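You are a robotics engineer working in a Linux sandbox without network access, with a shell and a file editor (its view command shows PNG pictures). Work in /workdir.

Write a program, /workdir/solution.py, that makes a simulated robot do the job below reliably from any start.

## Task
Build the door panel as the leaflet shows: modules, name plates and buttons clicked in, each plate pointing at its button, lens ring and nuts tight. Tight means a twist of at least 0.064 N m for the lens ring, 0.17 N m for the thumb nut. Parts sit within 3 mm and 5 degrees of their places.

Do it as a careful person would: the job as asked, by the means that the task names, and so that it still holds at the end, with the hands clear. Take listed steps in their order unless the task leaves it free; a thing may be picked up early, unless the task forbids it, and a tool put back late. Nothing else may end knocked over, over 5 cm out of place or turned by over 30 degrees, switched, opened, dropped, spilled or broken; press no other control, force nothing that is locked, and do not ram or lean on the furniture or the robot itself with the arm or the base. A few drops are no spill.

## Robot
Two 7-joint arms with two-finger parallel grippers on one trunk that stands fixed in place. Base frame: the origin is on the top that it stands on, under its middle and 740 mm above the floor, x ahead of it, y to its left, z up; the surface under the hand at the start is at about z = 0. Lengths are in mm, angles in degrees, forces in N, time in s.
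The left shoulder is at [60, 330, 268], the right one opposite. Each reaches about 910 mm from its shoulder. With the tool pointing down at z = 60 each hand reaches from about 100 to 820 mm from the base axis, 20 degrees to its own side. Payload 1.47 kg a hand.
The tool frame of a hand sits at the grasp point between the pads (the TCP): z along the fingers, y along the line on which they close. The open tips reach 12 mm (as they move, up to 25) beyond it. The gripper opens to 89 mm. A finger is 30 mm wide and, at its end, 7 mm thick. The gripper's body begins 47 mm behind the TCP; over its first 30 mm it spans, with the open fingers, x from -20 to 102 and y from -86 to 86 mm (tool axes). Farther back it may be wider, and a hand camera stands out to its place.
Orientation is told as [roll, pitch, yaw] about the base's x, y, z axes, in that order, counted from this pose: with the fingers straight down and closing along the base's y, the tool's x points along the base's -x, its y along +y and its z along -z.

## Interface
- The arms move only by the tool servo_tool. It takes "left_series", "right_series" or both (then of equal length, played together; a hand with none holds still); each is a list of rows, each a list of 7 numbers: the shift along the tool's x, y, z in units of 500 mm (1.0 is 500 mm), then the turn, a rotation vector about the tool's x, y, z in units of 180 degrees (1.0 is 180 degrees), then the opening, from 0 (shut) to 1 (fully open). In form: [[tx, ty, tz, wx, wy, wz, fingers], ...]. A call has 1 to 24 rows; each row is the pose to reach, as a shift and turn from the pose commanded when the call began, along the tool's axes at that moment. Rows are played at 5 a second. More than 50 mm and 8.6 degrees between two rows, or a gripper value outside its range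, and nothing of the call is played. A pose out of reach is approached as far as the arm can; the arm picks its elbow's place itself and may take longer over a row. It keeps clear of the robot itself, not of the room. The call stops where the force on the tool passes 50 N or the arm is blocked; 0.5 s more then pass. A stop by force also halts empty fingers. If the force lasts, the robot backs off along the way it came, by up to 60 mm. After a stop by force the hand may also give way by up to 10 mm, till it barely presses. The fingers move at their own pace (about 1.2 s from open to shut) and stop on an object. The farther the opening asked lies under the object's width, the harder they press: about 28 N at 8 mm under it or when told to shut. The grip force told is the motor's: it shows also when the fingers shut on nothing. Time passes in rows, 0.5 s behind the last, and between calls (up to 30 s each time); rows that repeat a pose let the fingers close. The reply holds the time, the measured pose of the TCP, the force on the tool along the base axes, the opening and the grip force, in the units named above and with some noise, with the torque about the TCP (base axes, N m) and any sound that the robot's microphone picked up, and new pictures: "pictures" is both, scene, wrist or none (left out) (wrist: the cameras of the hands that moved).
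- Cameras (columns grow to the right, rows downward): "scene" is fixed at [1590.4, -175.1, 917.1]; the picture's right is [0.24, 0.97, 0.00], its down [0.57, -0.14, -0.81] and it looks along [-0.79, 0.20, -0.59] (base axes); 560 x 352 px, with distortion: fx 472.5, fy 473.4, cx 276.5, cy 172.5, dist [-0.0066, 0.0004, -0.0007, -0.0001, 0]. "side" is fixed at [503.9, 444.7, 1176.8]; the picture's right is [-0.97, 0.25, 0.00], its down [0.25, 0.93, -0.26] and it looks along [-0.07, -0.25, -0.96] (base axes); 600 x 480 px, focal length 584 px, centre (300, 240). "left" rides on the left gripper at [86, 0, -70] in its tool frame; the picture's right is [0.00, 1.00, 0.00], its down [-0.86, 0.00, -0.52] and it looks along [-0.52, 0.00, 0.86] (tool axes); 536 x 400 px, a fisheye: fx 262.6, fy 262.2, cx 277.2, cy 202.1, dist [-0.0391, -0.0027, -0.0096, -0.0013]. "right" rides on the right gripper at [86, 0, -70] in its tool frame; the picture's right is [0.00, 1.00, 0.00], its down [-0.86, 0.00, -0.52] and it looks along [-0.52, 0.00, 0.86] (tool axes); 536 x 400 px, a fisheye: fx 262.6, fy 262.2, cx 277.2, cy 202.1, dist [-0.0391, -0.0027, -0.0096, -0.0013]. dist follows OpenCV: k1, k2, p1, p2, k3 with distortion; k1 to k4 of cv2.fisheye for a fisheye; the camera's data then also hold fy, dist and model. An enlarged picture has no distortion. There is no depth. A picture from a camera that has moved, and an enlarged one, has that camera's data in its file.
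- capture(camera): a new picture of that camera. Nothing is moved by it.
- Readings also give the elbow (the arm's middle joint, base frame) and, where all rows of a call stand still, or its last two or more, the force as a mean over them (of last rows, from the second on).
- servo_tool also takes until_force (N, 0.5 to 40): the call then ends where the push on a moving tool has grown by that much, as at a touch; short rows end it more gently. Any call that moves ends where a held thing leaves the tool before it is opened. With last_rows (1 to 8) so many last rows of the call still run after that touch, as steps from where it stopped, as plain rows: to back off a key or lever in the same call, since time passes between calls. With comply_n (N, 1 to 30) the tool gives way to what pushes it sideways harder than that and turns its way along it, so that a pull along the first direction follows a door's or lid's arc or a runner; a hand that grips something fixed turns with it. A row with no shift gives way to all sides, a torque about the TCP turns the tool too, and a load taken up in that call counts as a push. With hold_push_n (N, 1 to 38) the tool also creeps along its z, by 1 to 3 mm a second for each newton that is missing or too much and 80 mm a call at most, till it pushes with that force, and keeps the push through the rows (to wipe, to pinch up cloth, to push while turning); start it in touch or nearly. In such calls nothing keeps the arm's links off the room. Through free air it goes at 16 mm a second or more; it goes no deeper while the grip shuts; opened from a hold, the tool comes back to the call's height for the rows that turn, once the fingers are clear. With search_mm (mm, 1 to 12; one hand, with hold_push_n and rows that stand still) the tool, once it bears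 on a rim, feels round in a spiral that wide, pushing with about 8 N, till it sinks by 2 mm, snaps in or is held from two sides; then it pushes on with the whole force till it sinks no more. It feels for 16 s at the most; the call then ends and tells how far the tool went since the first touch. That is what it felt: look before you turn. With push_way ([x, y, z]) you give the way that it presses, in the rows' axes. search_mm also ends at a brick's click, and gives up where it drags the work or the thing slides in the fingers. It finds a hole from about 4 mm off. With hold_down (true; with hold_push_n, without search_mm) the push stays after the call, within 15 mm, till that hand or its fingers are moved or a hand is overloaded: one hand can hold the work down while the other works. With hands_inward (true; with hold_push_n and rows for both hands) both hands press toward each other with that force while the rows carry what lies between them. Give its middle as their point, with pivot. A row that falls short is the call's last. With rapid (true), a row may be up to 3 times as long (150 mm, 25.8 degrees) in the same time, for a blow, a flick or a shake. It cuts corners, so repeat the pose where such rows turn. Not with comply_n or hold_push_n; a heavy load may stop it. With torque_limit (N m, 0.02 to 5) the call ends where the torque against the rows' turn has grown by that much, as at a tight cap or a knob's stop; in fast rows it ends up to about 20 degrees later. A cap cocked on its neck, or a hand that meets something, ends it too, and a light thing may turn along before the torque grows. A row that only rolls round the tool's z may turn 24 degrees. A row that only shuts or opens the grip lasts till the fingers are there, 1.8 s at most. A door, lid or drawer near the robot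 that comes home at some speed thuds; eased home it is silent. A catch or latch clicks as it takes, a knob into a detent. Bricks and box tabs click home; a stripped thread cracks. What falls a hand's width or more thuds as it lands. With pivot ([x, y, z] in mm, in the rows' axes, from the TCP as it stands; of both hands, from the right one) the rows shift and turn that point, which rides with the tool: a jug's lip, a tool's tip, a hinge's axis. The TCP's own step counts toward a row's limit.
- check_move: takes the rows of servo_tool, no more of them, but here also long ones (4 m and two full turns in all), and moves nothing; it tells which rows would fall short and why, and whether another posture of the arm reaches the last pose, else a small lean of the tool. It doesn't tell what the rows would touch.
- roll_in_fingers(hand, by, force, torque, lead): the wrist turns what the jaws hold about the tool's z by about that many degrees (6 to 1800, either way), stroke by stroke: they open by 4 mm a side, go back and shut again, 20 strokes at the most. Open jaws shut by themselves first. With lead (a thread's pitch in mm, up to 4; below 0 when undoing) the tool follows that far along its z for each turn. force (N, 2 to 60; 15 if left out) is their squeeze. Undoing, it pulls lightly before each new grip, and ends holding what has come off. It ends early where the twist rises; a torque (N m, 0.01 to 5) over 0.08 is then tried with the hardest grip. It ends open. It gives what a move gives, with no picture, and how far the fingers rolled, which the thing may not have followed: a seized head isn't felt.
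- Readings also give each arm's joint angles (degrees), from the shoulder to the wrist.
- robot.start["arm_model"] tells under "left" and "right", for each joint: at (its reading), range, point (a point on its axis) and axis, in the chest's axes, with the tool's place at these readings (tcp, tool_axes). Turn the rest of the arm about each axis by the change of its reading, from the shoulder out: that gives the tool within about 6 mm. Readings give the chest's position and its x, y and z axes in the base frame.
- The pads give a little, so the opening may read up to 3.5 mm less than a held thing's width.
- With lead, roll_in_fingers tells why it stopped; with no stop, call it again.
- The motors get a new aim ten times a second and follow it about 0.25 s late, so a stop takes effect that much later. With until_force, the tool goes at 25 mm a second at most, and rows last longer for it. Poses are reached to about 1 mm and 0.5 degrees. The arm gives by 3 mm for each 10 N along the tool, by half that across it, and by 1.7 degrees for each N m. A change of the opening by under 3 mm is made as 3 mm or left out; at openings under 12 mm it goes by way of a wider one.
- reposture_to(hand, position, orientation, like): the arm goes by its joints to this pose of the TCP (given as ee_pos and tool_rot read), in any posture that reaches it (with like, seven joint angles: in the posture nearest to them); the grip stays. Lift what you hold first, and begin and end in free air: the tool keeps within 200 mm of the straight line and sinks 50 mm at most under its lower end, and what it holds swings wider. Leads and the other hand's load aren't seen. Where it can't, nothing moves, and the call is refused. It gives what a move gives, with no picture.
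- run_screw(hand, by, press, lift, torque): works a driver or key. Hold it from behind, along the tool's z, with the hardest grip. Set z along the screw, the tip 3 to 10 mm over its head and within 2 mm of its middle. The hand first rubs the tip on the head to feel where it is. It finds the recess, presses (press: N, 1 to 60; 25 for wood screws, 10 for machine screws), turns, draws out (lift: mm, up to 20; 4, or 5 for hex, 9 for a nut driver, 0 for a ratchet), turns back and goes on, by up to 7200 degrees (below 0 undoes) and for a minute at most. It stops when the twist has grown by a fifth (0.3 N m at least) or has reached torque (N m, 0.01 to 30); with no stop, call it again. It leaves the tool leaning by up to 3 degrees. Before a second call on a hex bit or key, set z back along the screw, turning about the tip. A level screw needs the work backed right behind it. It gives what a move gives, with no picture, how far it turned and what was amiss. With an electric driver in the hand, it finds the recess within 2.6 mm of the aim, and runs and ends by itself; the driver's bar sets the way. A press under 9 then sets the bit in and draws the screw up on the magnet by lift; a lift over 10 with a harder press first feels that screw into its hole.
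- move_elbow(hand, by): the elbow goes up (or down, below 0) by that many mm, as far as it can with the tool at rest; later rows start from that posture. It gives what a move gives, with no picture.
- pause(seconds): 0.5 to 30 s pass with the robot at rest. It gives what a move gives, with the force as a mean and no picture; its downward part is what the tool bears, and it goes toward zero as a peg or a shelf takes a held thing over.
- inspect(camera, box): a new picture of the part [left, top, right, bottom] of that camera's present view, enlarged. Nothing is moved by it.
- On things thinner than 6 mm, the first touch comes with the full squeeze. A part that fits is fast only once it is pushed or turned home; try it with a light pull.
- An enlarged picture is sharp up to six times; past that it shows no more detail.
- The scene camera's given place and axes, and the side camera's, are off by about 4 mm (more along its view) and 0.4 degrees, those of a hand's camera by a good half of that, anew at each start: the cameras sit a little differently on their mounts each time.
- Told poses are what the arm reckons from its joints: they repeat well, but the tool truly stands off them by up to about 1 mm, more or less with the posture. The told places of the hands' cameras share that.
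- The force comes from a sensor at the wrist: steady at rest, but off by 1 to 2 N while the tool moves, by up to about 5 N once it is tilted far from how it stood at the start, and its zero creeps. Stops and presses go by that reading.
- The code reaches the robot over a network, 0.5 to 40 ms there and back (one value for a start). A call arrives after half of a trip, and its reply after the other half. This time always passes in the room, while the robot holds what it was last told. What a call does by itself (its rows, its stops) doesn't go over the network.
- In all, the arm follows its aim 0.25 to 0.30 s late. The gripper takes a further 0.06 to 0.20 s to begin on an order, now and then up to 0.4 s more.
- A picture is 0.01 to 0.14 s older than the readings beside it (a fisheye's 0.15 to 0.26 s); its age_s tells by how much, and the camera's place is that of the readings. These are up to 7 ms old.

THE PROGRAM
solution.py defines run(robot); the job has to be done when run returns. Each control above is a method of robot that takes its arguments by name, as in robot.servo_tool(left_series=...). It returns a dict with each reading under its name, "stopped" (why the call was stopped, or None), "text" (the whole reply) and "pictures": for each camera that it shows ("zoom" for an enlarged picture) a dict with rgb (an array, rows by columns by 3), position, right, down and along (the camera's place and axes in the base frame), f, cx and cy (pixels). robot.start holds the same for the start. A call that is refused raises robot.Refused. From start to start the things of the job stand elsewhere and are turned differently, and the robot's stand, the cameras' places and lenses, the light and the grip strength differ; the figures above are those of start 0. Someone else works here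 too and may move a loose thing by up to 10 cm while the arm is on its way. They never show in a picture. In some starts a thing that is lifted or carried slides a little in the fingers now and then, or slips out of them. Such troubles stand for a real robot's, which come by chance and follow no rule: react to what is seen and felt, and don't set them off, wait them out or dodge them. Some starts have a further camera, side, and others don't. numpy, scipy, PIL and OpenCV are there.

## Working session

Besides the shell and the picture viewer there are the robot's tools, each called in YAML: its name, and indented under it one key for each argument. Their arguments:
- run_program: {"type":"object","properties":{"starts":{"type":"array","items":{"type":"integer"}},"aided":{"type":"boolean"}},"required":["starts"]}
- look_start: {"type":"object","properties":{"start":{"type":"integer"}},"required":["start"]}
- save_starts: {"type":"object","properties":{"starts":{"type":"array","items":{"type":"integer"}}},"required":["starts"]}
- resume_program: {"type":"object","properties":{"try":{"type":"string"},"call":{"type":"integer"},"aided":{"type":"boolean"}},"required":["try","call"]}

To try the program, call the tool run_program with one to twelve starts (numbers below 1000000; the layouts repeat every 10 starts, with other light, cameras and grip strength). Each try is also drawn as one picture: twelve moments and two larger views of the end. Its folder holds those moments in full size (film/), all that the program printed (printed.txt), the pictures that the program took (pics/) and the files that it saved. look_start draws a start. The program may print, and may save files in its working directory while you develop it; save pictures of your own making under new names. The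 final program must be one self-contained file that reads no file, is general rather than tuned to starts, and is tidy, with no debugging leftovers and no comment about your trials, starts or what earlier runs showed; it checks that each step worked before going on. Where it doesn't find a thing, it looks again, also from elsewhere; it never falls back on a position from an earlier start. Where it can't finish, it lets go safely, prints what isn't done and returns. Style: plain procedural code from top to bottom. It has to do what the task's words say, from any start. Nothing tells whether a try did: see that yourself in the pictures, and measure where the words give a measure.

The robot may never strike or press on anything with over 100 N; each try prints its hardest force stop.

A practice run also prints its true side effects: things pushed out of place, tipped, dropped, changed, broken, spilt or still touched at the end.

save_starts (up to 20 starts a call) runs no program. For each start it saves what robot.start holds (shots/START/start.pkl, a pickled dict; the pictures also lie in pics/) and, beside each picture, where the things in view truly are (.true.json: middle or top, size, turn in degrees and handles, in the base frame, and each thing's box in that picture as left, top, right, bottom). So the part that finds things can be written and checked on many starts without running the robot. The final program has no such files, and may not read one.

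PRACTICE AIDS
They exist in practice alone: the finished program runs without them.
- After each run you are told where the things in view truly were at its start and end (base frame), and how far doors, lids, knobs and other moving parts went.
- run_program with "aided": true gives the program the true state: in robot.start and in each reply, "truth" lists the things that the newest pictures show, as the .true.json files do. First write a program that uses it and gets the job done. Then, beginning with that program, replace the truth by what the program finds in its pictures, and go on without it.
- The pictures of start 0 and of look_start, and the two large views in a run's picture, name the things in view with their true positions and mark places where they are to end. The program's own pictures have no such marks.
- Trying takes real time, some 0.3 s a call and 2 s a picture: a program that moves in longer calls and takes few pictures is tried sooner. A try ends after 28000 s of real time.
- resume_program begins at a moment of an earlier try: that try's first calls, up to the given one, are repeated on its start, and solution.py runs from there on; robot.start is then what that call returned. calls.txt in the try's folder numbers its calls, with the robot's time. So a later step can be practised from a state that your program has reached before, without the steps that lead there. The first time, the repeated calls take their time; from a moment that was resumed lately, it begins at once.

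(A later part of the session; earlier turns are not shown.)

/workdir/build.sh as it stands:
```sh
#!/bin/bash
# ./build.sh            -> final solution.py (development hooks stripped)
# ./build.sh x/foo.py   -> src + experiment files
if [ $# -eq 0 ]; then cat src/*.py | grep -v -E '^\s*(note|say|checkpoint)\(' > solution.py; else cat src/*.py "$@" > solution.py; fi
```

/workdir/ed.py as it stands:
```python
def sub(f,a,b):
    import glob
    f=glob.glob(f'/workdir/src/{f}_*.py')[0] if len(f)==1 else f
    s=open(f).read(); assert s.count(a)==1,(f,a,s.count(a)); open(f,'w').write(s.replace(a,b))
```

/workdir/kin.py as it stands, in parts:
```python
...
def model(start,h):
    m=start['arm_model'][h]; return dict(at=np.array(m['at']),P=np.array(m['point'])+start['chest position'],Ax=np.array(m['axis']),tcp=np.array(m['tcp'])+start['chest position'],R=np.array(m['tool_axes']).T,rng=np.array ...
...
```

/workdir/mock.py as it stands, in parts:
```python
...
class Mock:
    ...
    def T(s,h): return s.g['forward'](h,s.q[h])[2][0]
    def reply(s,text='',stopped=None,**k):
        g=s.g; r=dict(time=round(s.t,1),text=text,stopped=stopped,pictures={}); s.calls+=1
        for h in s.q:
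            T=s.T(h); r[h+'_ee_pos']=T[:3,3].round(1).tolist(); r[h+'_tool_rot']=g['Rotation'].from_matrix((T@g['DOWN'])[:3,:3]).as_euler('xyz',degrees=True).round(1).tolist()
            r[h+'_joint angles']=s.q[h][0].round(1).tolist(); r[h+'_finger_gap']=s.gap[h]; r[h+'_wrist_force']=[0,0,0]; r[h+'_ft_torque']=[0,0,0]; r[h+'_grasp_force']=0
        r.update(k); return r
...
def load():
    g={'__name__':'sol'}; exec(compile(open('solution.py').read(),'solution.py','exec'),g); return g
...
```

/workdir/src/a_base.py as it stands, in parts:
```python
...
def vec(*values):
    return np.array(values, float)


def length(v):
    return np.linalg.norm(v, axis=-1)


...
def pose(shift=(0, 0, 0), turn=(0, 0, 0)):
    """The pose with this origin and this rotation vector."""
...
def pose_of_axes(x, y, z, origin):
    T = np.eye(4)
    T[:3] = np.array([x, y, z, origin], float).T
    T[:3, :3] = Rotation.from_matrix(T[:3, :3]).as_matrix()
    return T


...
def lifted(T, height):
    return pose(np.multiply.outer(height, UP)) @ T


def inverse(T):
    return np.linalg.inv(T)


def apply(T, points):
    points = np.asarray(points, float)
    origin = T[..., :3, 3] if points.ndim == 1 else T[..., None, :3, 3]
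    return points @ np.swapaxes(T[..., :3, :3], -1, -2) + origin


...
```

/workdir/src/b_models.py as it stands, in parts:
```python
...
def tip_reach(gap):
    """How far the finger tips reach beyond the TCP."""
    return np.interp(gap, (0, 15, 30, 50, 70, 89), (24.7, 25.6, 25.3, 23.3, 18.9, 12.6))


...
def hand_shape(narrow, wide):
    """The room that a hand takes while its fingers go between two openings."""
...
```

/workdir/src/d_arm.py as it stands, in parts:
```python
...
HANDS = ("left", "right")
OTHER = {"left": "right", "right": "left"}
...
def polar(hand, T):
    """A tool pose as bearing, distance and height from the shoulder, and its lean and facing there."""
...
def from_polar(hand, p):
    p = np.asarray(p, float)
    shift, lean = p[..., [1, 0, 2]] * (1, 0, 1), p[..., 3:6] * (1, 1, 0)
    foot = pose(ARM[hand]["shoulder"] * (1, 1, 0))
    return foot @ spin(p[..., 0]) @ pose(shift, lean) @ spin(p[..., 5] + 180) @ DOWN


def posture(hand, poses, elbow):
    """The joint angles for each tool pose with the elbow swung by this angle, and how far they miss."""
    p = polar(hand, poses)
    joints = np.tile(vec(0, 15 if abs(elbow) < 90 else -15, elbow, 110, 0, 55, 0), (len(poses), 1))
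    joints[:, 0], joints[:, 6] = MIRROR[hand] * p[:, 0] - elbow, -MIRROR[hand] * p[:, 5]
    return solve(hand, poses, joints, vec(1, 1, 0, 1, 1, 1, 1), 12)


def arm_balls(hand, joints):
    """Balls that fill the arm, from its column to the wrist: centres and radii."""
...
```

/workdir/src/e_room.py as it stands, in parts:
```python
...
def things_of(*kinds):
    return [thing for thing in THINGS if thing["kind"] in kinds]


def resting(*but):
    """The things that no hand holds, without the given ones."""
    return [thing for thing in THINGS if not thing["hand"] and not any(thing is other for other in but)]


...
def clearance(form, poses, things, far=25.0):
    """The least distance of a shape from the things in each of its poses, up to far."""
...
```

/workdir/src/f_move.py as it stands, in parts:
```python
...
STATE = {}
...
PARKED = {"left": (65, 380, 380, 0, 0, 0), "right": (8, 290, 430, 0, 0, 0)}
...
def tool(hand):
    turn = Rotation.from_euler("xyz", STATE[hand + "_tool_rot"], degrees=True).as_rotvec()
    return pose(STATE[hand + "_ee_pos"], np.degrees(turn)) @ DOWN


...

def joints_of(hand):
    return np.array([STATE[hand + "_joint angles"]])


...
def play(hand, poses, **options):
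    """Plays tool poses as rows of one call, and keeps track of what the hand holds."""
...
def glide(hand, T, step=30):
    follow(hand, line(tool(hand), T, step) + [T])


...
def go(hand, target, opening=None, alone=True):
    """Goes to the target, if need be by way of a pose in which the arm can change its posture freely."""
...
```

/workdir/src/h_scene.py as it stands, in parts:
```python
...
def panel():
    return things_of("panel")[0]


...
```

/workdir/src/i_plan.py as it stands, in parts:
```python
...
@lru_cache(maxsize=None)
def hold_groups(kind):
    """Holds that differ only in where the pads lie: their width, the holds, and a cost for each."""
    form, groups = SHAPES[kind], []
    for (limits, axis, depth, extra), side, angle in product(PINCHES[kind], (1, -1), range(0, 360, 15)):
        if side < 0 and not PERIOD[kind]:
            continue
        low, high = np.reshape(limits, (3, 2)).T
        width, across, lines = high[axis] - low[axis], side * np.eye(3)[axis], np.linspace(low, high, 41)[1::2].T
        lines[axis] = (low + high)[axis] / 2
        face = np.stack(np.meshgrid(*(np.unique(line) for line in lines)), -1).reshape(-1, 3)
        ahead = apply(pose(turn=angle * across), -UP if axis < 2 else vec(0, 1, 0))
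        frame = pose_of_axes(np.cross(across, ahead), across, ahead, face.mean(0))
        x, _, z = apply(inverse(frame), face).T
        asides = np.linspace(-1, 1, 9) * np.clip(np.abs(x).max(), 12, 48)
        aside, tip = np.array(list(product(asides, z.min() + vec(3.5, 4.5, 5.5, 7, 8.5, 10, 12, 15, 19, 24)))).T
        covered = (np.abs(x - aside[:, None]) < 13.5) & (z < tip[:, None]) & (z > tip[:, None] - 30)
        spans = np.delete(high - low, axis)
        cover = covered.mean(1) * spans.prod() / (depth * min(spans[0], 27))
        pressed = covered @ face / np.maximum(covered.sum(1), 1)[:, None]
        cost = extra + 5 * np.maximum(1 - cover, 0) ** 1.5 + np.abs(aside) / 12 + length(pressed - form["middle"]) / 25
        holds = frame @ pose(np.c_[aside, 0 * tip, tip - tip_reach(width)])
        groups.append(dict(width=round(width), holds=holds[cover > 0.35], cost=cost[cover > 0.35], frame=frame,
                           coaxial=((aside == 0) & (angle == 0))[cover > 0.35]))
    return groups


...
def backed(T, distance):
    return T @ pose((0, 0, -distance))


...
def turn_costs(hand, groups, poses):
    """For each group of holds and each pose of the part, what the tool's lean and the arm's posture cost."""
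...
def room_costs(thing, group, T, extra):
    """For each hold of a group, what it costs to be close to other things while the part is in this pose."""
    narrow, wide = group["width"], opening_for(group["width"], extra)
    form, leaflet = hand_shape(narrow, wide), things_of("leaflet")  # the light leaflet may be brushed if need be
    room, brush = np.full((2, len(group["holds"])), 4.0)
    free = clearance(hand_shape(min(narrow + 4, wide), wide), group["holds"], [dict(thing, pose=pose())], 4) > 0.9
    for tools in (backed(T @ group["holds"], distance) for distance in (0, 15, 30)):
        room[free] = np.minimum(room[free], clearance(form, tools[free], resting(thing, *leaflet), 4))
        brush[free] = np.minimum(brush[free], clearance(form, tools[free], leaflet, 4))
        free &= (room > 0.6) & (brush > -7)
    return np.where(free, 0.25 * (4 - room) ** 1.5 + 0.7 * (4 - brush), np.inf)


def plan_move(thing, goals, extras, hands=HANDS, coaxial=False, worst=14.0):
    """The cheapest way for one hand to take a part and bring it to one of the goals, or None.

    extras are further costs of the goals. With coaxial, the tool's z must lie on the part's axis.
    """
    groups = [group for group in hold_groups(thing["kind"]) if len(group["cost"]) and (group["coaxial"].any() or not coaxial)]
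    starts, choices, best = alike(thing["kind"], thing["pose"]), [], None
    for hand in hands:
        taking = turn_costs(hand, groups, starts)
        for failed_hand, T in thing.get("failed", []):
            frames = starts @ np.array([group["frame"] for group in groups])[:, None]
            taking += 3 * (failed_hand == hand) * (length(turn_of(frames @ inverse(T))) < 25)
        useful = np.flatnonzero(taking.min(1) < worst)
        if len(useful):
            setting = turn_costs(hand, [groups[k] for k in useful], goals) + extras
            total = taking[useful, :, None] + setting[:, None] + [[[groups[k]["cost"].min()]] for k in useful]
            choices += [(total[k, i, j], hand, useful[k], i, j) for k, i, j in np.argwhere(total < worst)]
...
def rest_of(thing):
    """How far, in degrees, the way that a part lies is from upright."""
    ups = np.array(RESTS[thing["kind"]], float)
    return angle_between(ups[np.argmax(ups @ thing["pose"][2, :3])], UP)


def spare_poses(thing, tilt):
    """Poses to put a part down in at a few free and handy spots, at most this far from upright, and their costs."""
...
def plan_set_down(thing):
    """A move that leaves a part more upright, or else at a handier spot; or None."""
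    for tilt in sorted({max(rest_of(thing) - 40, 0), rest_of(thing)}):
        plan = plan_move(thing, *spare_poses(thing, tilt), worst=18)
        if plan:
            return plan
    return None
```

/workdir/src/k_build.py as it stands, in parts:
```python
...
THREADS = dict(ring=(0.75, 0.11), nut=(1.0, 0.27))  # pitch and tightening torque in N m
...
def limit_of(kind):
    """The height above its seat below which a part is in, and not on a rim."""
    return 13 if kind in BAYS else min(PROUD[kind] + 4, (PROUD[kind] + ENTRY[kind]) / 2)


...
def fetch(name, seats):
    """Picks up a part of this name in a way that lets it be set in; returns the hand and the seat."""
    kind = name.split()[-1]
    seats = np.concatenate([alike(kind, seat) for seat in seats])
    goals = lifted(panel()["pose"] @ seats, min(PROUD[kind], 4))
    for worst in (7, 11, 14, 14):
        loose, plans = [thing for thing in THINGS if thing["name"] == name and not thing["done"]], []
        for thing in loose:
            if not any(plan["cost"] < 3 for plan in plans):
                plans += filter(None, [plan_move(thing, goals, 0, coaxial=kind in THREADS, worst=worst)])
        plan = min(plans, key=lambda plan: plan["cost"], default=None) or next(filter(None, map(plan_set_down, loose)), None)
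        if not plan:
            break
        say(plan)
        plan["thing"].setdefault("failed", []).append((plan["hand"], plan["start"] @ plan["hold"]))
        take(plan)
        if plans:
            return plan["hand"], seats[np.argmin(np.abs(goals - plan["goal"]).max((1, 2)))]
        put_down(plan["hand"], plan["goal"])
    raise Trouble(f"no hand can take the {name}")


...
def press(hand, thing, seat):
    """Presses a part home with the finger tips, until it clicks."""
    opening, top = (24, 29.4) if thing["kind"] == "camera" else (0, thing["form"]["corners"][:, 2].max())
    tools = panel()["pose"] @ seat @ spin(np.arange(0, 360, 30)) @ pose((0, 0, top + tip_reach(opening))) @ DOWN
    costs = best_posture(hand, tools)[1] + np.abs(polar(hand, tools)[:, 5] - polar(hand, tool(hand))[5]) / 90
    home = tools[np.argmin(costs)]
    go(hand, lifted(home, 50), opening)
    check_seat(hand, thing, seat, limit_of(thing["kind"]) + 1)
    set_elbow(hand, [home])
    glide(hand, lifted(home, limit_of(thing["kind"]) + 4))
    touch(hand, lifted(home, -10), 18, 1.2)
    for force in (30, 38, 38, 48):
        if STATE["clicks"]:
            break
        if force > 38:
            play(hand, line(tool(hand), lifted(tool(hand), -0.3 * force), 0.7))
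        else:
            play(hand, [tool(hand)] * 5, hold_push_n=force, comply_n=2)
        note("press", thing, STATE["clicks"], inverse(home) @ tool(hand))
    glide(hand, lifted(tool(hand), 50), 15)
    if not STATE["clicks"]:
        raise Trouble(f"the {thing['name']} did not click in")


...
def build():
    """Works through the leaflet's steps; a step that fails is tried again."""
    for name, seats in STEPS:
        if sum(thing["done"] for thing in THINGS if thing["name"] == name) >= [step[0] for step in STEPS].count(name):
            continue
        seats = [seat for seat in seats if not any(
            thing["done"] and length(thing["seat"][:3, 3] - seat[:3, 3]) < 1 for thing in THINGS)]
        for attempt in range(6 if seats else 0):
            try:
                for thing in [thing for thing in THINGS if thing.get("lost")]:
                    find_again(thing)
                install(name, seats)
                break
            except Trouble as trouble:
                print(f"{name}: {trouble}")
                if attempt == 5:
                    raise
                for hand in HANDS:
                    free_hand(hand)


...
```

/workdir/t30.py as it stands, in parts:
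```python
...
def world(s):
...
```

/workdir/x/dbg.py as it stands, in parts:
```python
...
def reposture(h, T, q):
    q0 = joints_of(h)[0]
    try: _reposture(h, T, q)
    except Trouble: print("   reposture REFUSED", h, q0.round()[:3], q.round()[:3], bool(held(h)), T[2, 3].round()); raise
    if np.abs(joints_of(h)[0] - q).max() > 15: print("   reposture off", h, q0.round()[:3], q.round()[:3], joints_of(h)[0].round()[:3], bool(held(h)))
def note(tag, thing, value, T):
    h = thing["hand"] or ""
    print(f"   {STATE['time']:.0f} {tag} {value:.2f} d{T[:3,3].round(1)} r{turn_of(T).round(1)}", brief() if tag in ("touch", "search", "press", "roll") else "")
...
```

```bash
cd /workdir && cat t43.py; echo ------; cat t42.py; echo ------; cat t35.py; echo -----; cat mock.py; echo ----; cat ed.py; nproc
```

```text
from t30 import *
L,g=world(1)
tg=[(89,538,38),(91,489,38),(78,540,41),(75,610,38),(78,661,30),(72,740,40),(85,600,120),(80,560,250)]
R=np.concatenate([L.posture('right',L.from_polar('right',(*t,0,0,0))[None],0)[0] for t in tg]); rb,rr=L.arm_balls('right',R)
def room(q):
    b,r=L.arm_balls('left',q); return (L.length(rb[:,:,None]-b[0][None,None])-rr[:,None]-r).min((1,2)).round()
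print('drifted',room(np.array([[-15.6, -24.1, -37.7, 109.6, -14.4, 90.2, 14.2]])))
for rad,z in((380,380),(430,330),(470,380)):
  for e in(0,50,80,115,155,-115,-155):
    q,m=L.posture('left',L.from_polar('left',(65,rad,z,0,0,0))[None],e); print(rad,z,e,m.round(),q[0].round(),room(q),L.arm_ease('left',q,m).round())
------
from t30 import *
L,g=world(0); t=[t for t in L.THINGS if t['name']=='green plate'][0]
print(show(L,t['pose']), L.apply(L.inverse(L.things_of('leaflet')[0]['pose']),L.centre(t)).round(), show(L,L.things_of('leaflet')[0]['pose']))
groups=[x for x in L.hold_groups('plate') if len(x['cost'])]
for h in L.HANDS:
    c=L.turn_costs(h,groups,t['pose'][None])[:,0]
    for k in np.argsort(c)[:12]:
        if c[k]==np.inf: break
        G=groups[k]; out={}
        for o in L.resting(t):
            r=np.min([L.clearance(L.hand_shape(G['width'],G['width']+10),L.backed(t['pose']@G['holds'],d),[o],20) for d in(0,15,30)],0)
            if r.min()<4: out[o['name']]=(round(r.min(),1),round(r.max(),1))
        print(h,k,G['width'],round(c[k],1),L.polar(h,t['pose']@G['holds'][0]).round(),{a:list(map(float,b)) for a,b in out.items()})
------
# whole job on the kinematic mock, vision stubbed
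from t30 import *
from mock import Mock
for s in map(int,sys.argv[1:]):
    L,g=world(s); m=Mock(g,s%10); L.STATE['robot']=m; t0=time.time(); print('==',s)
    if s%10 in(5,8): L.THINGS[:]=[t for t in L.THINGS if t['kind']!='leaflet']
    g['note']=lambda *a:0
    def say(p):
        m.width[p['hand']]=p['width']
        if VERB: print(p['thing']['name'],p['hand'],round(p['cost'],1),round(m.t),m.calls,round(time.time()-t0))
    g['say']=say
    for f in('confirm','measure','check_seat'): g[f]=lambda *a:0
    g['sight_panel']=lambda h,seat:(0,L.panel()['pose'])
    lg=g['let_go']
    def let_go(h): m.width[h]=0; lg(h)
    g['let_go']=let_go
    rp=g['reposture']
    def reposture(h,T,q):
        if VERB: print('    reposture',h,L.joints_of(h)[0].round(),q.round())
        rp(h,T,q)
    g['reposture']=reposture
    for h in L.HANDS:
        T=L.from_polar(h,L.PARKED[h]); rp(h,T,L.posture(h,T[None],0)[0][0])
    try: L.build(); [L.park(h) for h in L.HANDS]
    except L.Trouble as e: print('FAILED',e)
    print('  sim',round(m.t),'calls',m.calls,'cpu',round(time.time()-t0))
-----
import pickle,numpy as np
class Mock:
    class Refused(Exception): pass
    def __init__(s,g,start):
        s.g=g; s.start=pickle.load(open(f'shots/{start}/start.pkl','rb')); s.q={h:np.array([s.start[h+'_joint angles']]) for h in('left','right')}
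        s.gap={h:88.8 for h in s.q}; s.t=0; s.calls=0; s.width={h:0 for h in s.q}; s.minease=99
    def T(s,h): return s.g['forward'](h,s.q[h])[2][0]
    def reply(s,text='',stopped=None,**k):
        g=s.g; r=dict(time=round(s.t,1),text=text,stopped=stopped,pictures={}); s.calls+=1
        for h in s.q:
            T=s.T(h); r[h+'_ee_pos']=T[:3,3].round(1).tolist(); r[h+'_tool_rot']=g['Rotation'].from_matrix((T@g['DOWN'])[:3,:3]).as_euler('xyz',degrees=True).round(1).tolist()
            r[h+'_joint angles']=s.q[h][0].round(1).tolist(); r[h+'_finger_gap']=s.gap[h]; r[h+'_wrist_force']=[0,0,0]; r[h+'_ft_torque']=[0,0,0]; r[h+'_grasp_force']=0
        r.update(k); return r
    def servo_tool(s,left_series=None,right_series=None,**o):
        g=s.g
        for h,rows in(('left',left_series),('right',right_series)):
            if not rows: continue
            assert 1<=len(rows)<=24,len(rows)
            T0=s.T(h); last=np.eye(4)
            for r in np.array(rows):
                D=g['pose'](r[:3]*500,r[3:6]*180); E=g['inverse'](last)@D; last=D; w=g['turn_of'](E)
                assert np.linalg.norm(E[:3,3])<=50 and (np.linalg.norm(w)<=8.6 or (np.linalg.norm(w[:2])<.5 and abs(w[2])<=24.01)),(E,w)
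                s.q[h],m=g['solve'](h,(T0@D)[None],s.q[h],np.ones(7),6); s.gap[h]=max(r[6]*88.8,s.width[h] if r[6]*88.8<s.width[h]-2 and s.gap[h]>=s.width[h] else 0); s.t+=.2
                e=g['arm_ease'](h,s.q[h],m)[0]
                if e<-8: print('   MOCK ease',h,round(e),s.q[h].round())
        s.t+=.5
        return s.reply('snap' if o.get('hold_push_n',0)>20 else '')
    def roll_in_fingers(s,hand,**k): s.gap[hand]+=8; s.t+=60; return s.reply('rose to the torque')
    def check_move(s,**k): return s.reply('every row is in reach')
    def move_elbow(s,**k): return s.reply()
    def pause(s,**k): return s.reply()
    def reposture_to(s,hand,position,orientation,like): s.q[hand]=np.array([like]); s.t+=2; return s.reply()
    def inspect(s,camera,box):
        assert 0<=box[0]<box[2]<=536 and 0<=box[1]<box[3]<=400,box
        L=s.start['pictures'][camera]; f=L['f']; a=(np.array(box,float).reshape(2,2)-(L['cx'],L['cy']))/f; a=np.tan(a); F=536/(a[1]-a[0]).mean()
        return s.reply(pictures={'zoom':dict(rgb=np.zeros((536,536,3),np.uint8),f=F,cx=-a[0,0]*F,cy=-a[0,1]*F)})
def load():
    g={'__name__':'sol'}; exec(compile(open('solution.py').read(),'solution.py','exec'),g); return g
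if __name__=='__main__':
    import sys
    g=load(); m=Mock(g,int(sys.argv[1])); g['run'](m); print(m.t,m.calls)
----
def sub(f,a,b):
    import glob
    f=glob.glob(f'/workdir/src/{f}_*.py')[0] if len(f)==1 else f
    s=open(f).read(); assert s.count(a)==1,(f,a,s.count(a)); open(f,'w').write(s.replace(a,b))
2
```

```bash
cd /workdir && for s in 61 63 64 60; do grep -h "refused:" runs/026_start$s/printed.txt | awk '{$3=""; print}' | cut -c1-220 | awk 'NR%12==1' | head -8; echo; done
```

```text
refused: right  (row 17: the arm would meet the other arm; short by 11.0 mm and 3.0 degrees; no clear [ 45. 13. -14. 116. 3. 51. 30.] [ 74. 21. 17. 110. -8. 50. -51.] [ 89. 538. 118. 0. 0. 56.]
refused: right  (row 2: the arm would meet the other arm; short by 8.0 mm and 0.0 degrees; no clear p [ 74. -5. 15. 124. 1. 61. -57.] [ 76. 21. 15. 110. -7. 50. -52.] [ 89. 538. 118. 0. 0. 56.]
refused: right  (row 14: the arm would meet the other arm; short by 22.0 mm and 2.0 degrees; no clear [ 42. -5. -11. 124. -1. 61. -55.] [ 74. 21. 17. 110. -8. 50. -51.] [ 89. 538. 118. 0. 0. 56.]
refused: right  (row 14: the arm would meet the other arm; short by 40.0 mm and 6.0 degrees; no clear [ 36. 4. -16. 97. 1. 79. -57.] [ 86. 20. 3. 110. -2. 50. 125.] [ 89. 538. 118. 0. 0. -124.]
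refused: right  (row 2: the arm would meet the other arm; short by 12.0 mm and 0.0 degrees; no clear [109. -6. -19. 124. -2. 61. 125.] [106. 21. -19. 110. 9. 50. 118.] [ 89. 538. 118. 0. 0. -124.]
refused: right  (row 14: the arm would meet the other arm; short by 20.0 mm and 2.0 degrees; no clear [ 75. -8. -53. 124. -7. 62. 130.] [108. 21. -20. 110. 9. 50. 117.] [ 89. 538. 118. 0. 0. -124.]
refused: right  (row 17: the arm would meet the other arm; short by 46.0 mm and 5.0 degrees; no clear [ 72. 6. -55. 97. 5. 79. 120.] [109. 21. -22. 110. 10. 51. 117.] [ 89. 538. 118. 0. 0. -124.]
refused: right  (row 18: the arm would meet the other arm; short by 43.0 mm and 10.0 degrees; no clea [ 53. 5. -35. 97. 3. 79. 122.] [ 87. 21. 3. 111. -1. 49. 35.] [ 90. 537. 111. 0. 0. -34.]

refused: right  (row 17: the arm would meet the other arm; short by 17.0 mm and 5.0 degrees; no clear [ 51. 4. -21. 128. 1. 48. 28.] [ 77. 12. 14. 122. -4. 47. -50.] [ 91. 489. 118. 0. 0. 53.]
refused: right  (row 17: the arm would meet the other arm; short by 24.0 mm and 7.0 degrees; no clear [ 51. 4. -21. 128. 1. 48. 28.] [ 82. 12. 10. 122. -3. 47. -51.] [ 91. 489. 118. 0. 0. 53.]
refused: right  (row 7: the arm would meet the other arm; short by 4.0 mm and 6.0 degrees; no clear p [ -4. 27. 104. 122. -29. 68. -30.] [ 45. 18. 49. 121. -18. 48. 140.] [ 91. 489. 118. 0. 0. -127.]
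refused: right  (row 17: the arm would meet the other arm; short by 10.0 mm and 3.0 degrees; another [ 41. 5. -22. 96. 2. 79. 126.] [ 77. 11. 15. 124. -4. 45. 41.] [ 92. 480. 112. 0. 0. -38.]
refused: right  (row 1: the arm would meet the other arm; short by 13.0 mm and 0.0 degrees; another p [ 89. 12. 3. 125. -1. 43. 38.] [ 66. 31. -0. 97. 0. 53. -50.] [ 66. 591. 100. -0. -0. 49.]
refused: right  (row 1: the arm would meet the other arm; short by 15.0 mm and 0.0 degrees; another p [ 89. 12. 3. 125. -1. 43. 38.] [ 77. -5. -11. 124. -1. 61. -48.] [ 66. 440. 220. 0. 0. 49.]
refused: right  (row 11: the arm would meet the other arm; short by 25.0 mm and 8.0 degrees; no clear [ 39. 7. 16. 129. -2. 45. 12.] [ 61. 20. 20. 111. -8. 50. 110.] [ 80. 531. 121. 0. 0. -104.]
refused: right  (row 3: the arm would meet the other arm; short by 8.0 mm and 0.0 degrees; no clear p [ 51. -6. 28. 124. 3. 61. 102.] [ 54. 21. 28. 111. -12. 51. 113.] [ 80. 531. 121. 0. 0. -104.]

refused: right  (row 11: the arm would meet the other arm; short by 4.0 mm and 1.0 degrees; no clear [ 65. 6. -16. 130. 2. 45. 2.] [ 75. 20. 4. 110. -2. 51. -55.] [ 78. 539. 121. 0. 0. 57.]
refused: right  (row 15: the arm would meet the other arm; short by 41.0 mm and 7.0 degrees; no clear [ 43. 5. -24. 97. 2. 79. -58.] [ 73. 20. 6. 109. -3. 51. -95.] [ 78. 541. 121. 0. 0. 97.]
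refused: right  (row 5: the arm would meet the other arm; short by 34.0 mm and 0.0 degrees; no clear [ 69. -5. 9. 124. 0. 61. -97.] [ 70. 21. 9. 109. -4. 51. -94.] [ 78. 541. 121. 0. 0. 97.]
refused: right  (row 15: the arm would meet the other arm; short by 45.0 mm and 5.0 degrees; no clear [ 38. -5. -17. 124. -2. 61. -96.] [ 69. 21. 11. 109. -5. 51. -93.] [ 78. 541. 121. 0. 0. 97.]
refused: right  (row 19: the arm would meet the other arm; short by 23.0 mm and 0.0 degrees; no clear [ 36. 4. -17. 97. 1. 79. -98.] [ 72. 20. 7. 109. -3. 51. -95.] [ 78. 541. 121. 0. 0. 97.]
refused: right  (row 3: the arm would meet the other arm; short by 13.0 mm and 0.0 degrees; no clear [ 61. -5. 17. 124. 2. 61. 103.] [ 63. 21. 17. 109. -8. 51. 109.] [ 79. 541. 121. 0. 0. -104.]
refused: right  (row 14: the arm would meet the other arm; short by 27.0 mm and 3.0 degrees; no clear [ 30. -5. -9. 124. -1. 61. 104.] [ 62. 21. 18. 109. -8. 51. 110.] [ 79. 541. 121. 0. 0. -104.]
refused: right  (row 16: the arm would meet the other arm; short by 41.0 mm and 0.0 degrees; no clear [ 29. 4. -9. 97. 0. 79. 104.] [ 63. 21. 18. 109. -8. 51. 110.] [ 79. 541. 121. 0. 0. -104.]
```

```bash
cd /workdir && cat t30.py && python3 - <<'E'
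from ed import sub
sub('d','''    """Balls that fill the arm, from its column to the wrist: centres and radii."""''','''    """Balls that fill the arm, from its column to the hand, four to a link: centres and radii."""''')
sub('d','''             (flange - 110 * z, flange + 60 * z, 44))''','''             (flange - 110 * z, flange + 60 * z, 44), (apply(T, (0, 0, -30)), apply(T, (70, 0, -100)), 50))''')
sub('d','''ARM = {}
''','''PARKED = {"left": ((65, 470, 380, 0, 0, 0), -155), "right": ((8, 290, 430, 0, 0, 0), 0)}  # polar pose and elbow
ARM = {}
''')
sub('d','''                     tcp=chest @ pose_of_axes(*model["tool_axes"], model["tcp"]))
''','''                     tcp=chest @ pose_of_axes(*model["tool_axes"], model["tcp"]))
    home = from_polar(hand, PARKED[hand][0])
    ARM[hand].update(home=home, parked=posture(hand, home[None], PARKED[hand][1])[0])
''')
sub('e','''to its joints' limits, to itself and to tall things."""''','''to its limits, itself, the parked arm and tall things."""''')
sub('e','''    apart = length(balls[:, :12, None] - balls[:, None, 24:]) - radii[:12, None] - radii[24:]
    ease = np.minimum(ease, apart.min((1, 2)))
''','''    fixed = np.c_[balls[:, :12], np.repeat(arm_balls(OTHER[hand], ARM[OTHER[hand]]["parked"])[0], len(balls), 0)]
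''')
sub('e','''    fixed = np.c_[balls[:, :12], np.repeat(arm_balls(OTHER[hand], ARM[OTHER[hand]]["parked"])[0], len(balls), 0)]
''','''    for others, sizes in ((balls[:, :12], radii[:12]), (arm_balls(OTHER[hand], ARM[OTHER[hand]]["parked"])[0], radii + 12)):
        apart = length(others[:, :, None] - balls[:, None, 24:36]) - sizes[:, None] - radii[24:36]
        ease = np.minimum(ease, apart.min((1, 2)))
''')
sub('e','''balls[:, 4:])) - radii[4:]''','''balls[:, 4:36])) - radii[4:36]''')
sub('f','''PARKED = {"left": (65, 380, 380, 0, 0, 0), "right": (8, 290, 430, 0, 0, 0)}
''','')
sub('f','''    target = from_polar(hand, PARKED[hand])
    if length(tool(hand)[:3, 3] - target[:3, 3]) > 30:
        go(hand, target, alone=False)
''','''    """Takes an arm out of the other's way."""
    home, parked = ARM[hand]["home"], ARM[hand]["parked"]
    if length(tool(hand)[:3, 3] - home[:3, 3]) > 30:
        go(hand, home, alone=False)
    if np.abs(joints_of(hand) - parked).max() > 12:
        reposture(hand, home, parked[0])
''')
sub('k','''        T = from_polar(hand, PARKED[hand])
        reposture(hand, T, posture(hand, T[None], 0)[0][0])
''','''        reposture(hand, ARM[hand]["home"], ARM[hand]["parked"][0])
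''')
E
./build.sh x/dbg.py; cat > t44.py <<'E'
from t30 import *
L,g=world(1)
ql=np.array([[-15.6, -24.1, -37.7, 109.6, -14.4, 90.2, 14.2]])
pairs=[([45,13,-14,116,3,51,30],[74,21,17,110,-8,50,-51]),([74,-5,15,124,1,61,-57],[76,21,15,110,-7,50,-52]),([109,-6,-19,124,-2,61,125],[106,21,-19,110,9,50,118]),([75,-8,-53,124,-7,62,130],[108,21,-20,110,9,50,117]),([53,5,-35,97,3,79,122],[87,21,3,111,-1,49,35])]
for name,q in(('drift',ql),('parked',L.ARM['left']['parked'])):
  b,r=L.arm_balls('left',q); print(name,q.round())
  for a,c in pairs:
    rb,rr=L.arm_balls('right',np.array([a,c],float)); d=L.length(rb[:,:,None]-b[0][None,None])-rr[:,None]-r
    print([ (round(x.min()),tuple(int(i)//4 for i in np.unravel_index(x.argmin(),x.shape))) for x in d])
print(L.ARM['right']['parked'].round())
E
python3 t44.py
```

```text
# offline planning through the whole job, from truth-like poses
from dev import *
import sys,time,os
VERB=os.environ.get('V')
np.set_printoptions(suppress=True,linewidth=200)
def world(s):
    L,g=lib(); S=pickle.load(open(f'shots/{s%10}/start.pkl','rb'))
    class R: pass
    R.start=S; g['begin'](R); lf,P=pickle.load(open('scene0.pkl','rb'))[30+s%10]
    L.add_thing('leaflet','leaflet',lf); L.add_thing('panel','panel',P); L.add_thing('mat','mat',P)
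    known={31:'019',32:'020',34:'020',36:'020',37:'020',39:'020'}.get(30+s%10)
    th=pickle.load(open(f'runs/{known}_start{30+s%10}/things.pkl','rb'))[0] if known else []
    for x in layout(s):
        name=KIND[x['name'].split()[0]]; kind=name.split()[-1]; form=L.SHAPES[kind]; c=np.array(x['centre'])
        T=L.pose(c)@L.spin(x['yaw'])@L.pose(-form['middle'])
        if x['tilt']>2:
            seen=[T for n,k,T in th if n==name and L.length(L.apply(T,form['middle'])-c)<4]
            if seen: T=seen[0]
            elif x['tilt']<45: T=L.propped(form,T)
            elif kind=='rail': T=L.pose(c)@L.spin(x['yaw'])@L.pose(turn=(-90,0,0))@L.pose(-form['middle'])
            elif kind=='plate': T=L.pose(c)@L.spin(x['yaw']-90)@L.pose(turn=(0,90,0))@L.pose(-form['middle'])
        T=L.lifted(T,-min(L.clearance(form,T[None],[t])[0] for t in L.things_of('table','mat')))
        L.add_thing(name,kind,T)
    return L,g
if __name__=='__main__':
  for s in map(int,sys.argv[1:]):
    L,g=world(s); P=L.panel()['pose']; pose,spin=L.pose,L.spin
    if s%10 in(5,8): L.THINGS[:]=[t for t in L.THINGS if t['kind']!='leaflet']
    steps=[(k,[pose((x,0,12))],3) for k,x in L.BAYS.items()]+[('ring',[pose((-101,0,42))],1)]+[(c+' plate',[pose((x,L.PLATE_Y,30))],1) for c,x in L.ROWS.items()]
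    two=lambda T:[T,spin(180)@T]
    steps+=[('button',[pose((x,L.BUTTON_Y,30))],1) for x in L.ROWS.values()]+[('rail',two(pose((0,35,30))),0)]*2+[('block',two(pose((144,0,30))),4)]*2+[('nut',two(pose((144,0,50))),0)]*2
    print('==',s); T00=time.time()
    for name,seats,rest in steps:
        kind=name.split()[-1]; t0=time.time()
        seats=[P@S for S in seats if not any(t['done'] and t['kind']==kind and L.length(t['pose'][:3,3]-(P@S)[:3,3])<3 for t in L.THINGS)]
        goals=np.concatenate([L.alike(kind,L.lifted(S,rest)) for S in seats])
        ths=[t for t in L.THINGS if t['name']==name and not t['done']]
        def say(tag,p):
            A,B=p['start']@p['hold'],p['goal']@p['hold']; h=p['hand']; tip=L.apply(p['hold'],(0,0,L.tip_reach(p['width'])))
            if VERB or tag or p['cost']>4 or abs(L.best_posture(h,A[None])[0][0,2])>90: print(f"{tag}{name:12} {h[0]} c{p['cost']:.1f} w{p['width']} tip{tip.round(1)} A{L.polar(h,A).round().astype(int)} q3 {L.best_posture(h,A[None])[0][0,2]:.0f} B{L.polar(h,B).round().astype(int)[3:]} {time.time()-t0:.1f}s")
        for rep in range(3):
            plans=[]
            for t in ths:
                p=L.plan_move(t,goals,0,coaxial=kind in('ring','nut'),worst=7 if rep==0 else 14)
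                if p: plans.append(p)
                if p and p['cost']<3: break
            if plans: break
            t=ths[0]; p=L.plan_set_down(t)
            if not p: break
            say('SET ',p); t['pose']=L.lifted(p['goal'],-min(L.clearance(t['form'],p['goal'][None],[o])[0] for o in L.things_of('table','mat')))
        if plans:
            p=min(plans,key=lambda p:p['cost']); t=p['thing']; say('',p); t.update(pose=L.lifted(p['goal'],-rest),done=True)
        else: print(name,'NONE',[L.centre(t).round() for t in ths],f"{time.time()-t0:.1f}s"); ths[0].update(pose=seats[0],done=True)
    print('  time',round(time.time()-T00))
drift [[-16. -24. -38. 110. -14.  90.  14.]]
[(375, (7, 2)), (-51, (8, 2))]
[(4, (9, 2)), (-51, (8, 2))]
[(45, (8, 2)), (-48, (8, 2))]
[(454, (2, 2)), (-51, (8, 2))]
[(418, (2, 2)), (-47, (8, 2))]
parked [[  90.    1. -155.   93.    0.   88.   -0.]]
[(420, (7, 1)), (-8, (9, 1))]
[(63, (9, 2)), (-6, (9, 1))]
[(109, (8, 2)), (19, (8, 2))]
[(499, (7, 2)), (15, (8, 2))]
[(482, (2, 2)), (-18, (9, 0))]
[[  8. -32.   0. 113.   0.  99.   0.]]
```

```bash
cd /workdir && python3 - <<'E'
from ed import sub
s=open('src/k_build.py').read()
a=s.index('    glide(hand, lifted(home, limit_of(thing["kind"]) + 4))'); b=s.index('    glide(hand, lifted(tool(hand), 50), 15)\n    if not STATE["clicks"]')
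s=s[:a]+'''    glide(hand, lifted(home, 3 + (inverse(panel()["pose"] @ seat) @ thing["pose"])[2, 3]))
    free = force_on(hand)
    for _ in range(14):
        push = force_on(hand) - free
        if push[2] > (12 if STATE["clicks"] else 44) or (tool(hand) - home)[2, 3] < -4:
            break
        step = vec(push[0] / 7, push[1] / 7, -min(2.5, 0.3 * (47 - push[2])))  # the arm is springy
        if play(hand, [pose(step) @ tool(hand)] * 2)["stopped"]:
            break
        note("press", thing, STATE["clicks"], inverse(home) @ tool(hand))
'''+s[b:]
open('src/k_build.py','w').write(s)
sub('f','''def joints_of(hand):''','''def force_on(hand):
    return vec(*STATE[hand + "_wrist_force"])


def joints_of(hand):''')
sub('i','''    form, leaflet = hand_shape(narrow, wide), things_of("leaflet")  # the light leaflet may be brushed if need be
    room, brush = np.full((2, len(group["holds"])), 4.0)
''','''    form, room = hand_shape(narrow, wide), np.full(len(group["holds"]), 4.0)
''')
sub('i','''        room[free] = np.minimum(room[free], clearance(form, tools[free], resting(thing, *leaflet), 4))
        brush[free] = np.minimum(brush[free], clearance(form, tools[free], leaflet, 4))
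        free &= (room > 0.6) & (brush > -7)
    return np.where(free, 0.25 * (4 - room) ** 1.5 + 0.7 * (4 - brush), np.inf)''','''        room[free] = np.minimum(room[free], clearance(form, tools[free], resting(thing), 4))
        free &= room > 0.6
    return np.where(free, 0.25 * (4 - room) ** 1.5, np.inf)''')
E
./build.sh x/dbg.py; python3 t42.py; ls runs/026_start60 runs/026_start60/film | head -40
```

```text
[85.  6.  0.] yaw 23.00 tilt 0.00 [267.  42. -74.] [ 305.95 -166.94    6.6 ] yaw 124.34 tilt 59.94
left 95 30 2.0 [-86. 326.  39. -14.  -5. 109.] {'table': [-15.8, 10.3], 'trunk': [-2.8, 20.0], 'leaflet': [-9.8, -2.7]}
left 49 30 2.1 [-82. 319.  31. -14.  -4. -75.] {'table': [-15.8, 10.3], 'trunk': [-6.5, 18.5], 'leaflet': [-9.8, -1.5]}
left 94 30 2.5 [-85. 324.  39. -29.  -9. 108.] {'table': [-21.0, 8.7], 'trunk': [-0.6, 20.0], 'leaflet': [-9.8, -6.5]}
left 93 30 3.7 [-84. 321.  36. -43. -13. 107.] {'table': [-26.7, 4.8], 'trunk': [-0.2, 20.0], 'leaflet': [-9.9, -7.9], 'mat': [-8.9, 10.5]}
left 50 30 3.8 [-82. 318.  24. -29.  -8. -75.] {'table': [-21.0, 8.7], 'trunk': [-0.6, 20.0], 'leaflet': [-9.8, -5.6]}
left 51 30 5.6 [-81. 318.  16. -44. -11. -76.] {'table': [-24.6, 6.9], 'trunk': [-0.2, 20.0], 'leaflet': [-9.9, -6.5]}
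right 95 30 1.5 [ 86. 335.  39.  13.   7. -63.] {'table': [-15.8, 10.3], 'trunk': [-2.8, 20.0], 'leaflet': [-9.8, -2.7]}
right 94 30 2.5 [ 85. 339.  39.  27.  14. -62.] {'table': [-21.0, 8.7], 'trunk': [-0.6, 20.0], 'leaflet': [-9.8, -6.5]}
right 49 30 2.7 [ 83. 346.  31.  13.   7. 120.] {'table': [-15.8, 10.3], 'trunk': [-6.5, 18.5], 'leaflet': [-9.8, -1.5]}
right 93 30 3.7 [ 84. 342.  36.  39.  22. -61.] {'table': [-26.7, 4.8], 'trunk': [-0.2, 20.0], 'leaflet': [-9.9, -7.9], 'mat': [-8.9, 10.5]}
right 50 30 4.3 [ 82. 348.  24.  26.  15. 121.] {'table': [-21.0, 8.7], 'trunk': [-0.6, 20.0], 'leaflet': [-9.8, -5.6]}
right 51 30 5.5 [ 82. 350.  16.  39.  23. 121.] {'table': [-24.6, 6.9], 'trunk': [-0.2, 20.0], 'leaflet': [-9.9, -6.5]}
runs/026_start60:
calls.txt
checks.pkl
film
film.png
pics
printed.txt
shots.pkl
solution.py
things.pkl

runs/026_start60/film:
00_0s.png
01_24s.png
02_54s.png
03_83s.png
04_107s.png
05_142s.png
06_217s.png
07_287s.png
08_355s.png
09_488s.png
10_615s.png
11_738s.png
```

```bash
cd /workdir && python3 - <<'E'
from ed import sub
sub('i','''def hold_groups(kind):
    """Holds that differ only in where the pads lie: their width, the holds, and a cost for each."""''','''def hold_groups(kind, skew):
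    """Holds that differ only in where the pads lie: their width, the holds, and a cost for each.

    With a skew, the tool leans sideways by that angle and the pads do not lie flat.
    """''')
sub('i','''        holds = frame @ pose(np.c_[aside, 0 * tip, tip - tip_reach(width)])
        groups.append(dict(width=round(width), holds=holds[cover > 0.35], cost=cost[cover > 0.35], frame=frame,
                           coaxial=((aside == 0) & (angle == 0))[cover > 0.35]))
    return groups''','''        holds = frame @ pose(np.c_[aside, 0 * tip, tip - 4], (skew, 0, 0)) @ pose((0, 0, 4 - tip_reach(width)))
        firm = (cover > 0.35) & (tip - z.min() > 2 + width / 2 * np.tan(np.radians(abs(skew))))
        groups.append(dict(width=round(width), holds=holds[firm], cost=cost[firm] + abs(skew) / 4, frame=frame,
                           coaxial=((aside == 0) & (angle == 0))[firm]))
    return [group for group in groups if len(group["cost"])]''')
sub('i','''def plan_move(thing, goals, extras, hands=HANDS, coaxial=False, worst=14.0):''','''def plan_move(thing, goals, extras, worst, coaxial=False, skews=(0,)):''')
sub('i','''    groups = [group for group in hold_groups(thing["kind"]) if len(group["cost"]) and (group["coaxial"].any() or not coaxial)]''','''    groups = [group for skew in skews for group in hold_groups(thing["kind"], skew) if group["coaxial"].any() or not coaxial]''')
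sub('i','''    for hand in hands:
        taking''','''    for hand in HANDS:
        taking''')
sub('i','''    for tilt in sorted({max(rest_of(thing) - 40, 0), rest_of(thing)}):
        plan = plan_move(thing, *spare_poses(thing, tilt), worst=18)''','''    for skews, tilt in product(((0,), (-12, 12)), sorted({max(rest_of(thing) - 40, 0), rest_of(thing)})):
        plan = plan_move(thing, *spare_poses(thing, tilt), 18, skews=skews)''')
sub('k','''plan_move(thing, goals, 0, coaxial=kind in THREADS, worst=worst)''','''plan_move(thing, goals, 0, worst, kind in THREADS)''')
sub('t35.py','''        T=L.from_polar(h,L.PARKED[h]); rp(h,T,L.posture(h,T[None],0)[0][0])''','''        rp(h,L.ARM[h]['home'],L.ARM[h]['parked'][0])''')
sub('mock.py','''        return s.reply('snap' if o.get('hold_push_n',0)>20 else '')''','''        return s.reply('snap' if len(left_series or right_series)==2 else '')''')
E
./build.sh x/dbg.py; cat > t42.py <<'E'
from t30 import *
L,g=world(0); t=[t for t in L.THINGS if t['name']=='green plate'][0]
for skew in (0,-12,12,-18,18):
  groups=L.hold_groups('plate',skew)
  for h in L.HANDS:
    c=L.turn_costs(h,groups,t['pose'][None])[:,0]
    for k in np.argsort(c)[:25]:
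        if c[k]==np.inf: break
        G=groups[k]; r=L.room_costs(t,G,t['pose'],10)+G['cost']
        if r.min()<np.inf:
            H=G['holds'][r.argmin()]
            out={o['name']:round(float(min(L.clearance(L.hand_shape(G['width'],G['width']+10),L.backed(t['pose']@H,d)[None],[o],20)[0] for d in(0,15,30))),1) for o in L.things_of('table','trunk','leaflet')}
            print(skew,h,k,G['width'],round(c[k],1),round(r.min(),1),L.polar(h,t['pose']@H).round(),L.apply(H,(0,0,L.tip_reach(G['width']))).round(1),out)
t0=time.time(); p=L.plan_set_down(t); print(p and (p['cost'],p['hand'],p['width'],L.polar(p['hand'],p['start']@p['hold']).round()),time.time()-t0)
E
python3 t42.py
```

```text
None 1.827707290649414
```

```bash
cd /workdir && cat > t42.py <<'E'
from t30 import *
L,g=world(0); t=[t for t in L.THINGS if t['name']=='green plate'][0]
for skew in (0,-12,12,-18,18):
  groups=L.hold_groups('plate',skew)
  for h in ['right']:
    c=L.turn_costs(h,groups,t['pose'][None])[:,0]
    n=0
    for k in np.argsort(c)[:25]:
        if c[k]==np.inf: break
        G=groups[k]
        obs=L.things_of('table','trunk','leaflet','column','mat')
        R=np.array([np.min([L.clearance(L.hand_shape(G['width'],G['width']+10),L.backed(t['pose']@G['holds'],d),[o],20) for d in(0,15,30)],0) for o in obs])
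        own=L.clearance(L.hand_shape(G['width']+4,G['width']+10),G['holds'],[dict(t,pose=L.pose())],4)
        j=np.minimum(R.min(0),own*3).argmax()
        if R[:,j].min()>-5: print(skew,h,k,G['width'],round(c[k],1),round(G['cost'][j],1),L.polar(h,t['pose']@G['holds'][j]).round(),L.apply(G['holds'][j],(0,0,L.tip_reach(G['width']))).round(1),R[:,j].round(1),own[j].round(1))
print([o['name'] for o in obs])
E
python3 t42.py; python3 - <<'E'
import cv2,pickle,numpy as np
S=pickle.load(open('/workdir/runs/026_start60/shots.pkl','rb'))
c=[(i,s['tag'],s['hand'],round(s['time'])) for i,s in enumerate(S) if s['time']>480]; print(c[:30])
E
```

```text
0 right 95 30 1.5 4.0 [ 87. 334.  28.  13.   7. -64.] [-13.6   0.    3.2] [-0.8 -1.5 20.  20.  -2.7 20. ] 2.0
0 right 49 30 2.7 3.5 [ 86. 336.  26.  13.   7. 117.] [-7.8  0.   1.7] [-2.4 -0.5 20.  20.  -2.7 20. ] 2.0
-12 right 94 30 1.1 7.3 [ 86. 342.  35.  21.  25. -60.] [-10.3  -0.8  13.7] [ 0.9  5.3 20.  20.  -0.3 20. ] 0.9
-12 right 93 30 4.0 7.1 [ 85. 344.  31.  33.  32. -57.] [-11.   -0.8  13.5] [-3.5  5.9 20.  20.  -3.6  4.5] -0.0
12 right 50 30 2.4 7.3 [ 86. 342.  35.  21.  25. 120.] [-10.3  -0.8  13.7] [ 0.9  5.3 20.  20.  -0.3 20. ] 0.9
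12 right 51 30 5.4 7.1 [ 85. 343.  30.  33.  32. 123.] [-12.4  -0.8  12.1] [-3.1  4.5 20.  20.  -3.1 20. ] -0.4
-18 right 94 30 1.3 8.8 [ 86. 344.  35.  17.  30. -58.] [-10.2  -1.2  13.8] [-1.4  4.1 20.  20.   7.2 20. ] 0.1
18 right 50 30 2.4 8.8 [ 86. 344.  35.  17.  30. 122.] [-10.2  -1.2  13.8] [-1.4  4.1 20.  20.   7.2 20. ] 0.1
['table', 'trunk', 'left arm', 'right arm', 'leaflet', 'mat']
[(74, 'confirm<take<fetch', 'right', 482), (75, 'measure<set_in<install', 'right', 491), (76, 'sight_panel<set_in<install', 'right', 491), (77, 'sight_panel<check_seat<press', 'right', 502), (78, 'confirm<take<fetch', 'right', 514), (79, 'measure<set_in<install', 'right', 524), (80, 'sight_panel<set_in<install', 'right', 524), (81, 'sight_panel<check_seat<press', 'right', 542), (82, 'confirm<take<fetch', 'right', 566), (83, 'confirm<take<fetch', 'left', 593), (84, 'confirm<take<fetch', 'left', 617), (85, 'overview<<genexpr><find_again', 'left', 621), (86, 'overview<<genexpr><find_again', 'left', 623), (87, 'overview<<genexpr><find_again', 'left', 625), (88, 'study<find_parts<find_again', 'left', 628), (89, 'study<find_parts<find_again', 'left', 630), (90, 'confirm<take<fetch', 'right', 656), (91, 'overview<<genexpr><find_again', 'left', 670), (92, 'overview<<genexpr><find_again', 'left', 671), (93, 'overview<<genexpr><find_again', 'left', 673), (94, 'study<find_parts<find_again', 'left', 676), (95, 'study<find_parts<find_again', 'left', 678), (96, 'confirm<take<fetch', 'right', 701), (97, 'confirm<take<fetch', 'left', 727)]
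```

```bash
cd /workdir && python3 - <<'E'
import cv2,pickle,numpy as np
S=pickle.load(open('/workdir/runs/026_start60/shots.pkl','rb'))
ims=[cv2.resize(cv2.imdecode(S[i]['rgb'],1)[...,::-1],(500,500)) for i in (82,83,85,86,87,88)]
cv2.imwrite('v/a.png',np.vstack([np.hstack(ims[:3]),np.hstack(ims[3:])]))
E
./lg.py runs/026_start60 540 740 | head -40
```

```text
   542 panel 0.52 d[-0.2 0.7 0.4] r[ 0. 0. -0.]
   542 seated 0.48 d[-0. -0. 2.6] r[ 0.1 -0.1 0.1]
   548 press 0.00 d[ 0.9 0.4 -0.3] r[0.1 0.4 0.2] F[-1.3, -1.9, 25.7]
   550 press 1.00 d[0.7 0.1 0.6] r[-0.2 0.3 0.2] heard: snap | F[-0.2, -1.3, 35.2]
green plate t=552 right c13.0 w30 A[ 85 340 32 13 7 -62] B[ 66 625 40 -7 13 29]
   566 confirm 0.53 d[-0.4 0.6 0. ] r[ 0. -0. -0.1]
green plate: the fingers met something on the way to the green plate
green plate t=570 left c13.0 w30 A[-84 323 32 -14 -4 107] B[-19 277 40 -14 4 74]
   593 confirm 0.45 d[-0.1 -0.1 -0. ] r[0. 0. 0.2]
green plate: the fingers met something on the way to the green plate
green plate t=598 left c13.3 w30 A[-84 323 32 -14 -5 -72] B[-14 473 32 -14 -5 -71]
   617 confirm 0.03 d[-0.6 -1.9 0. ] r[-0. 0. 0.]
green plate: the green plate is not where it was
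green plate t=630 right c14.1 w30 A[ 85 340 32 13 7 118] B[ 66 620 40 -15 0 -91]
   656 confirm 0.05 d[-2.1 0.9 -0. ] r[-0. -0. 0.1]
green plate: the green plate is not where it was
green plate t=678 right c15.6 w30 A[ 85 340 32 13 7 -62] B[ 66 625 40 -7 13 29]
   701 confirm 0.50 d[-0.3 0.2 0. ] r[-0. 0. -0.2]
green plate: the fingers met something on the way to the green plate
green plate t=706 left c16.1 w30 A[-84 323 32 -14 -4 107] B[-19 277 40 -14 4 74]
   727 confirm 0.46 d[0.2 0.1 0. ] r[0. 0. 0.1]
green plate: the fingers met something on the way to the green plate
Not done: the fingers met something on the way to the green plate
end 738.4 real 1097 done 6
```

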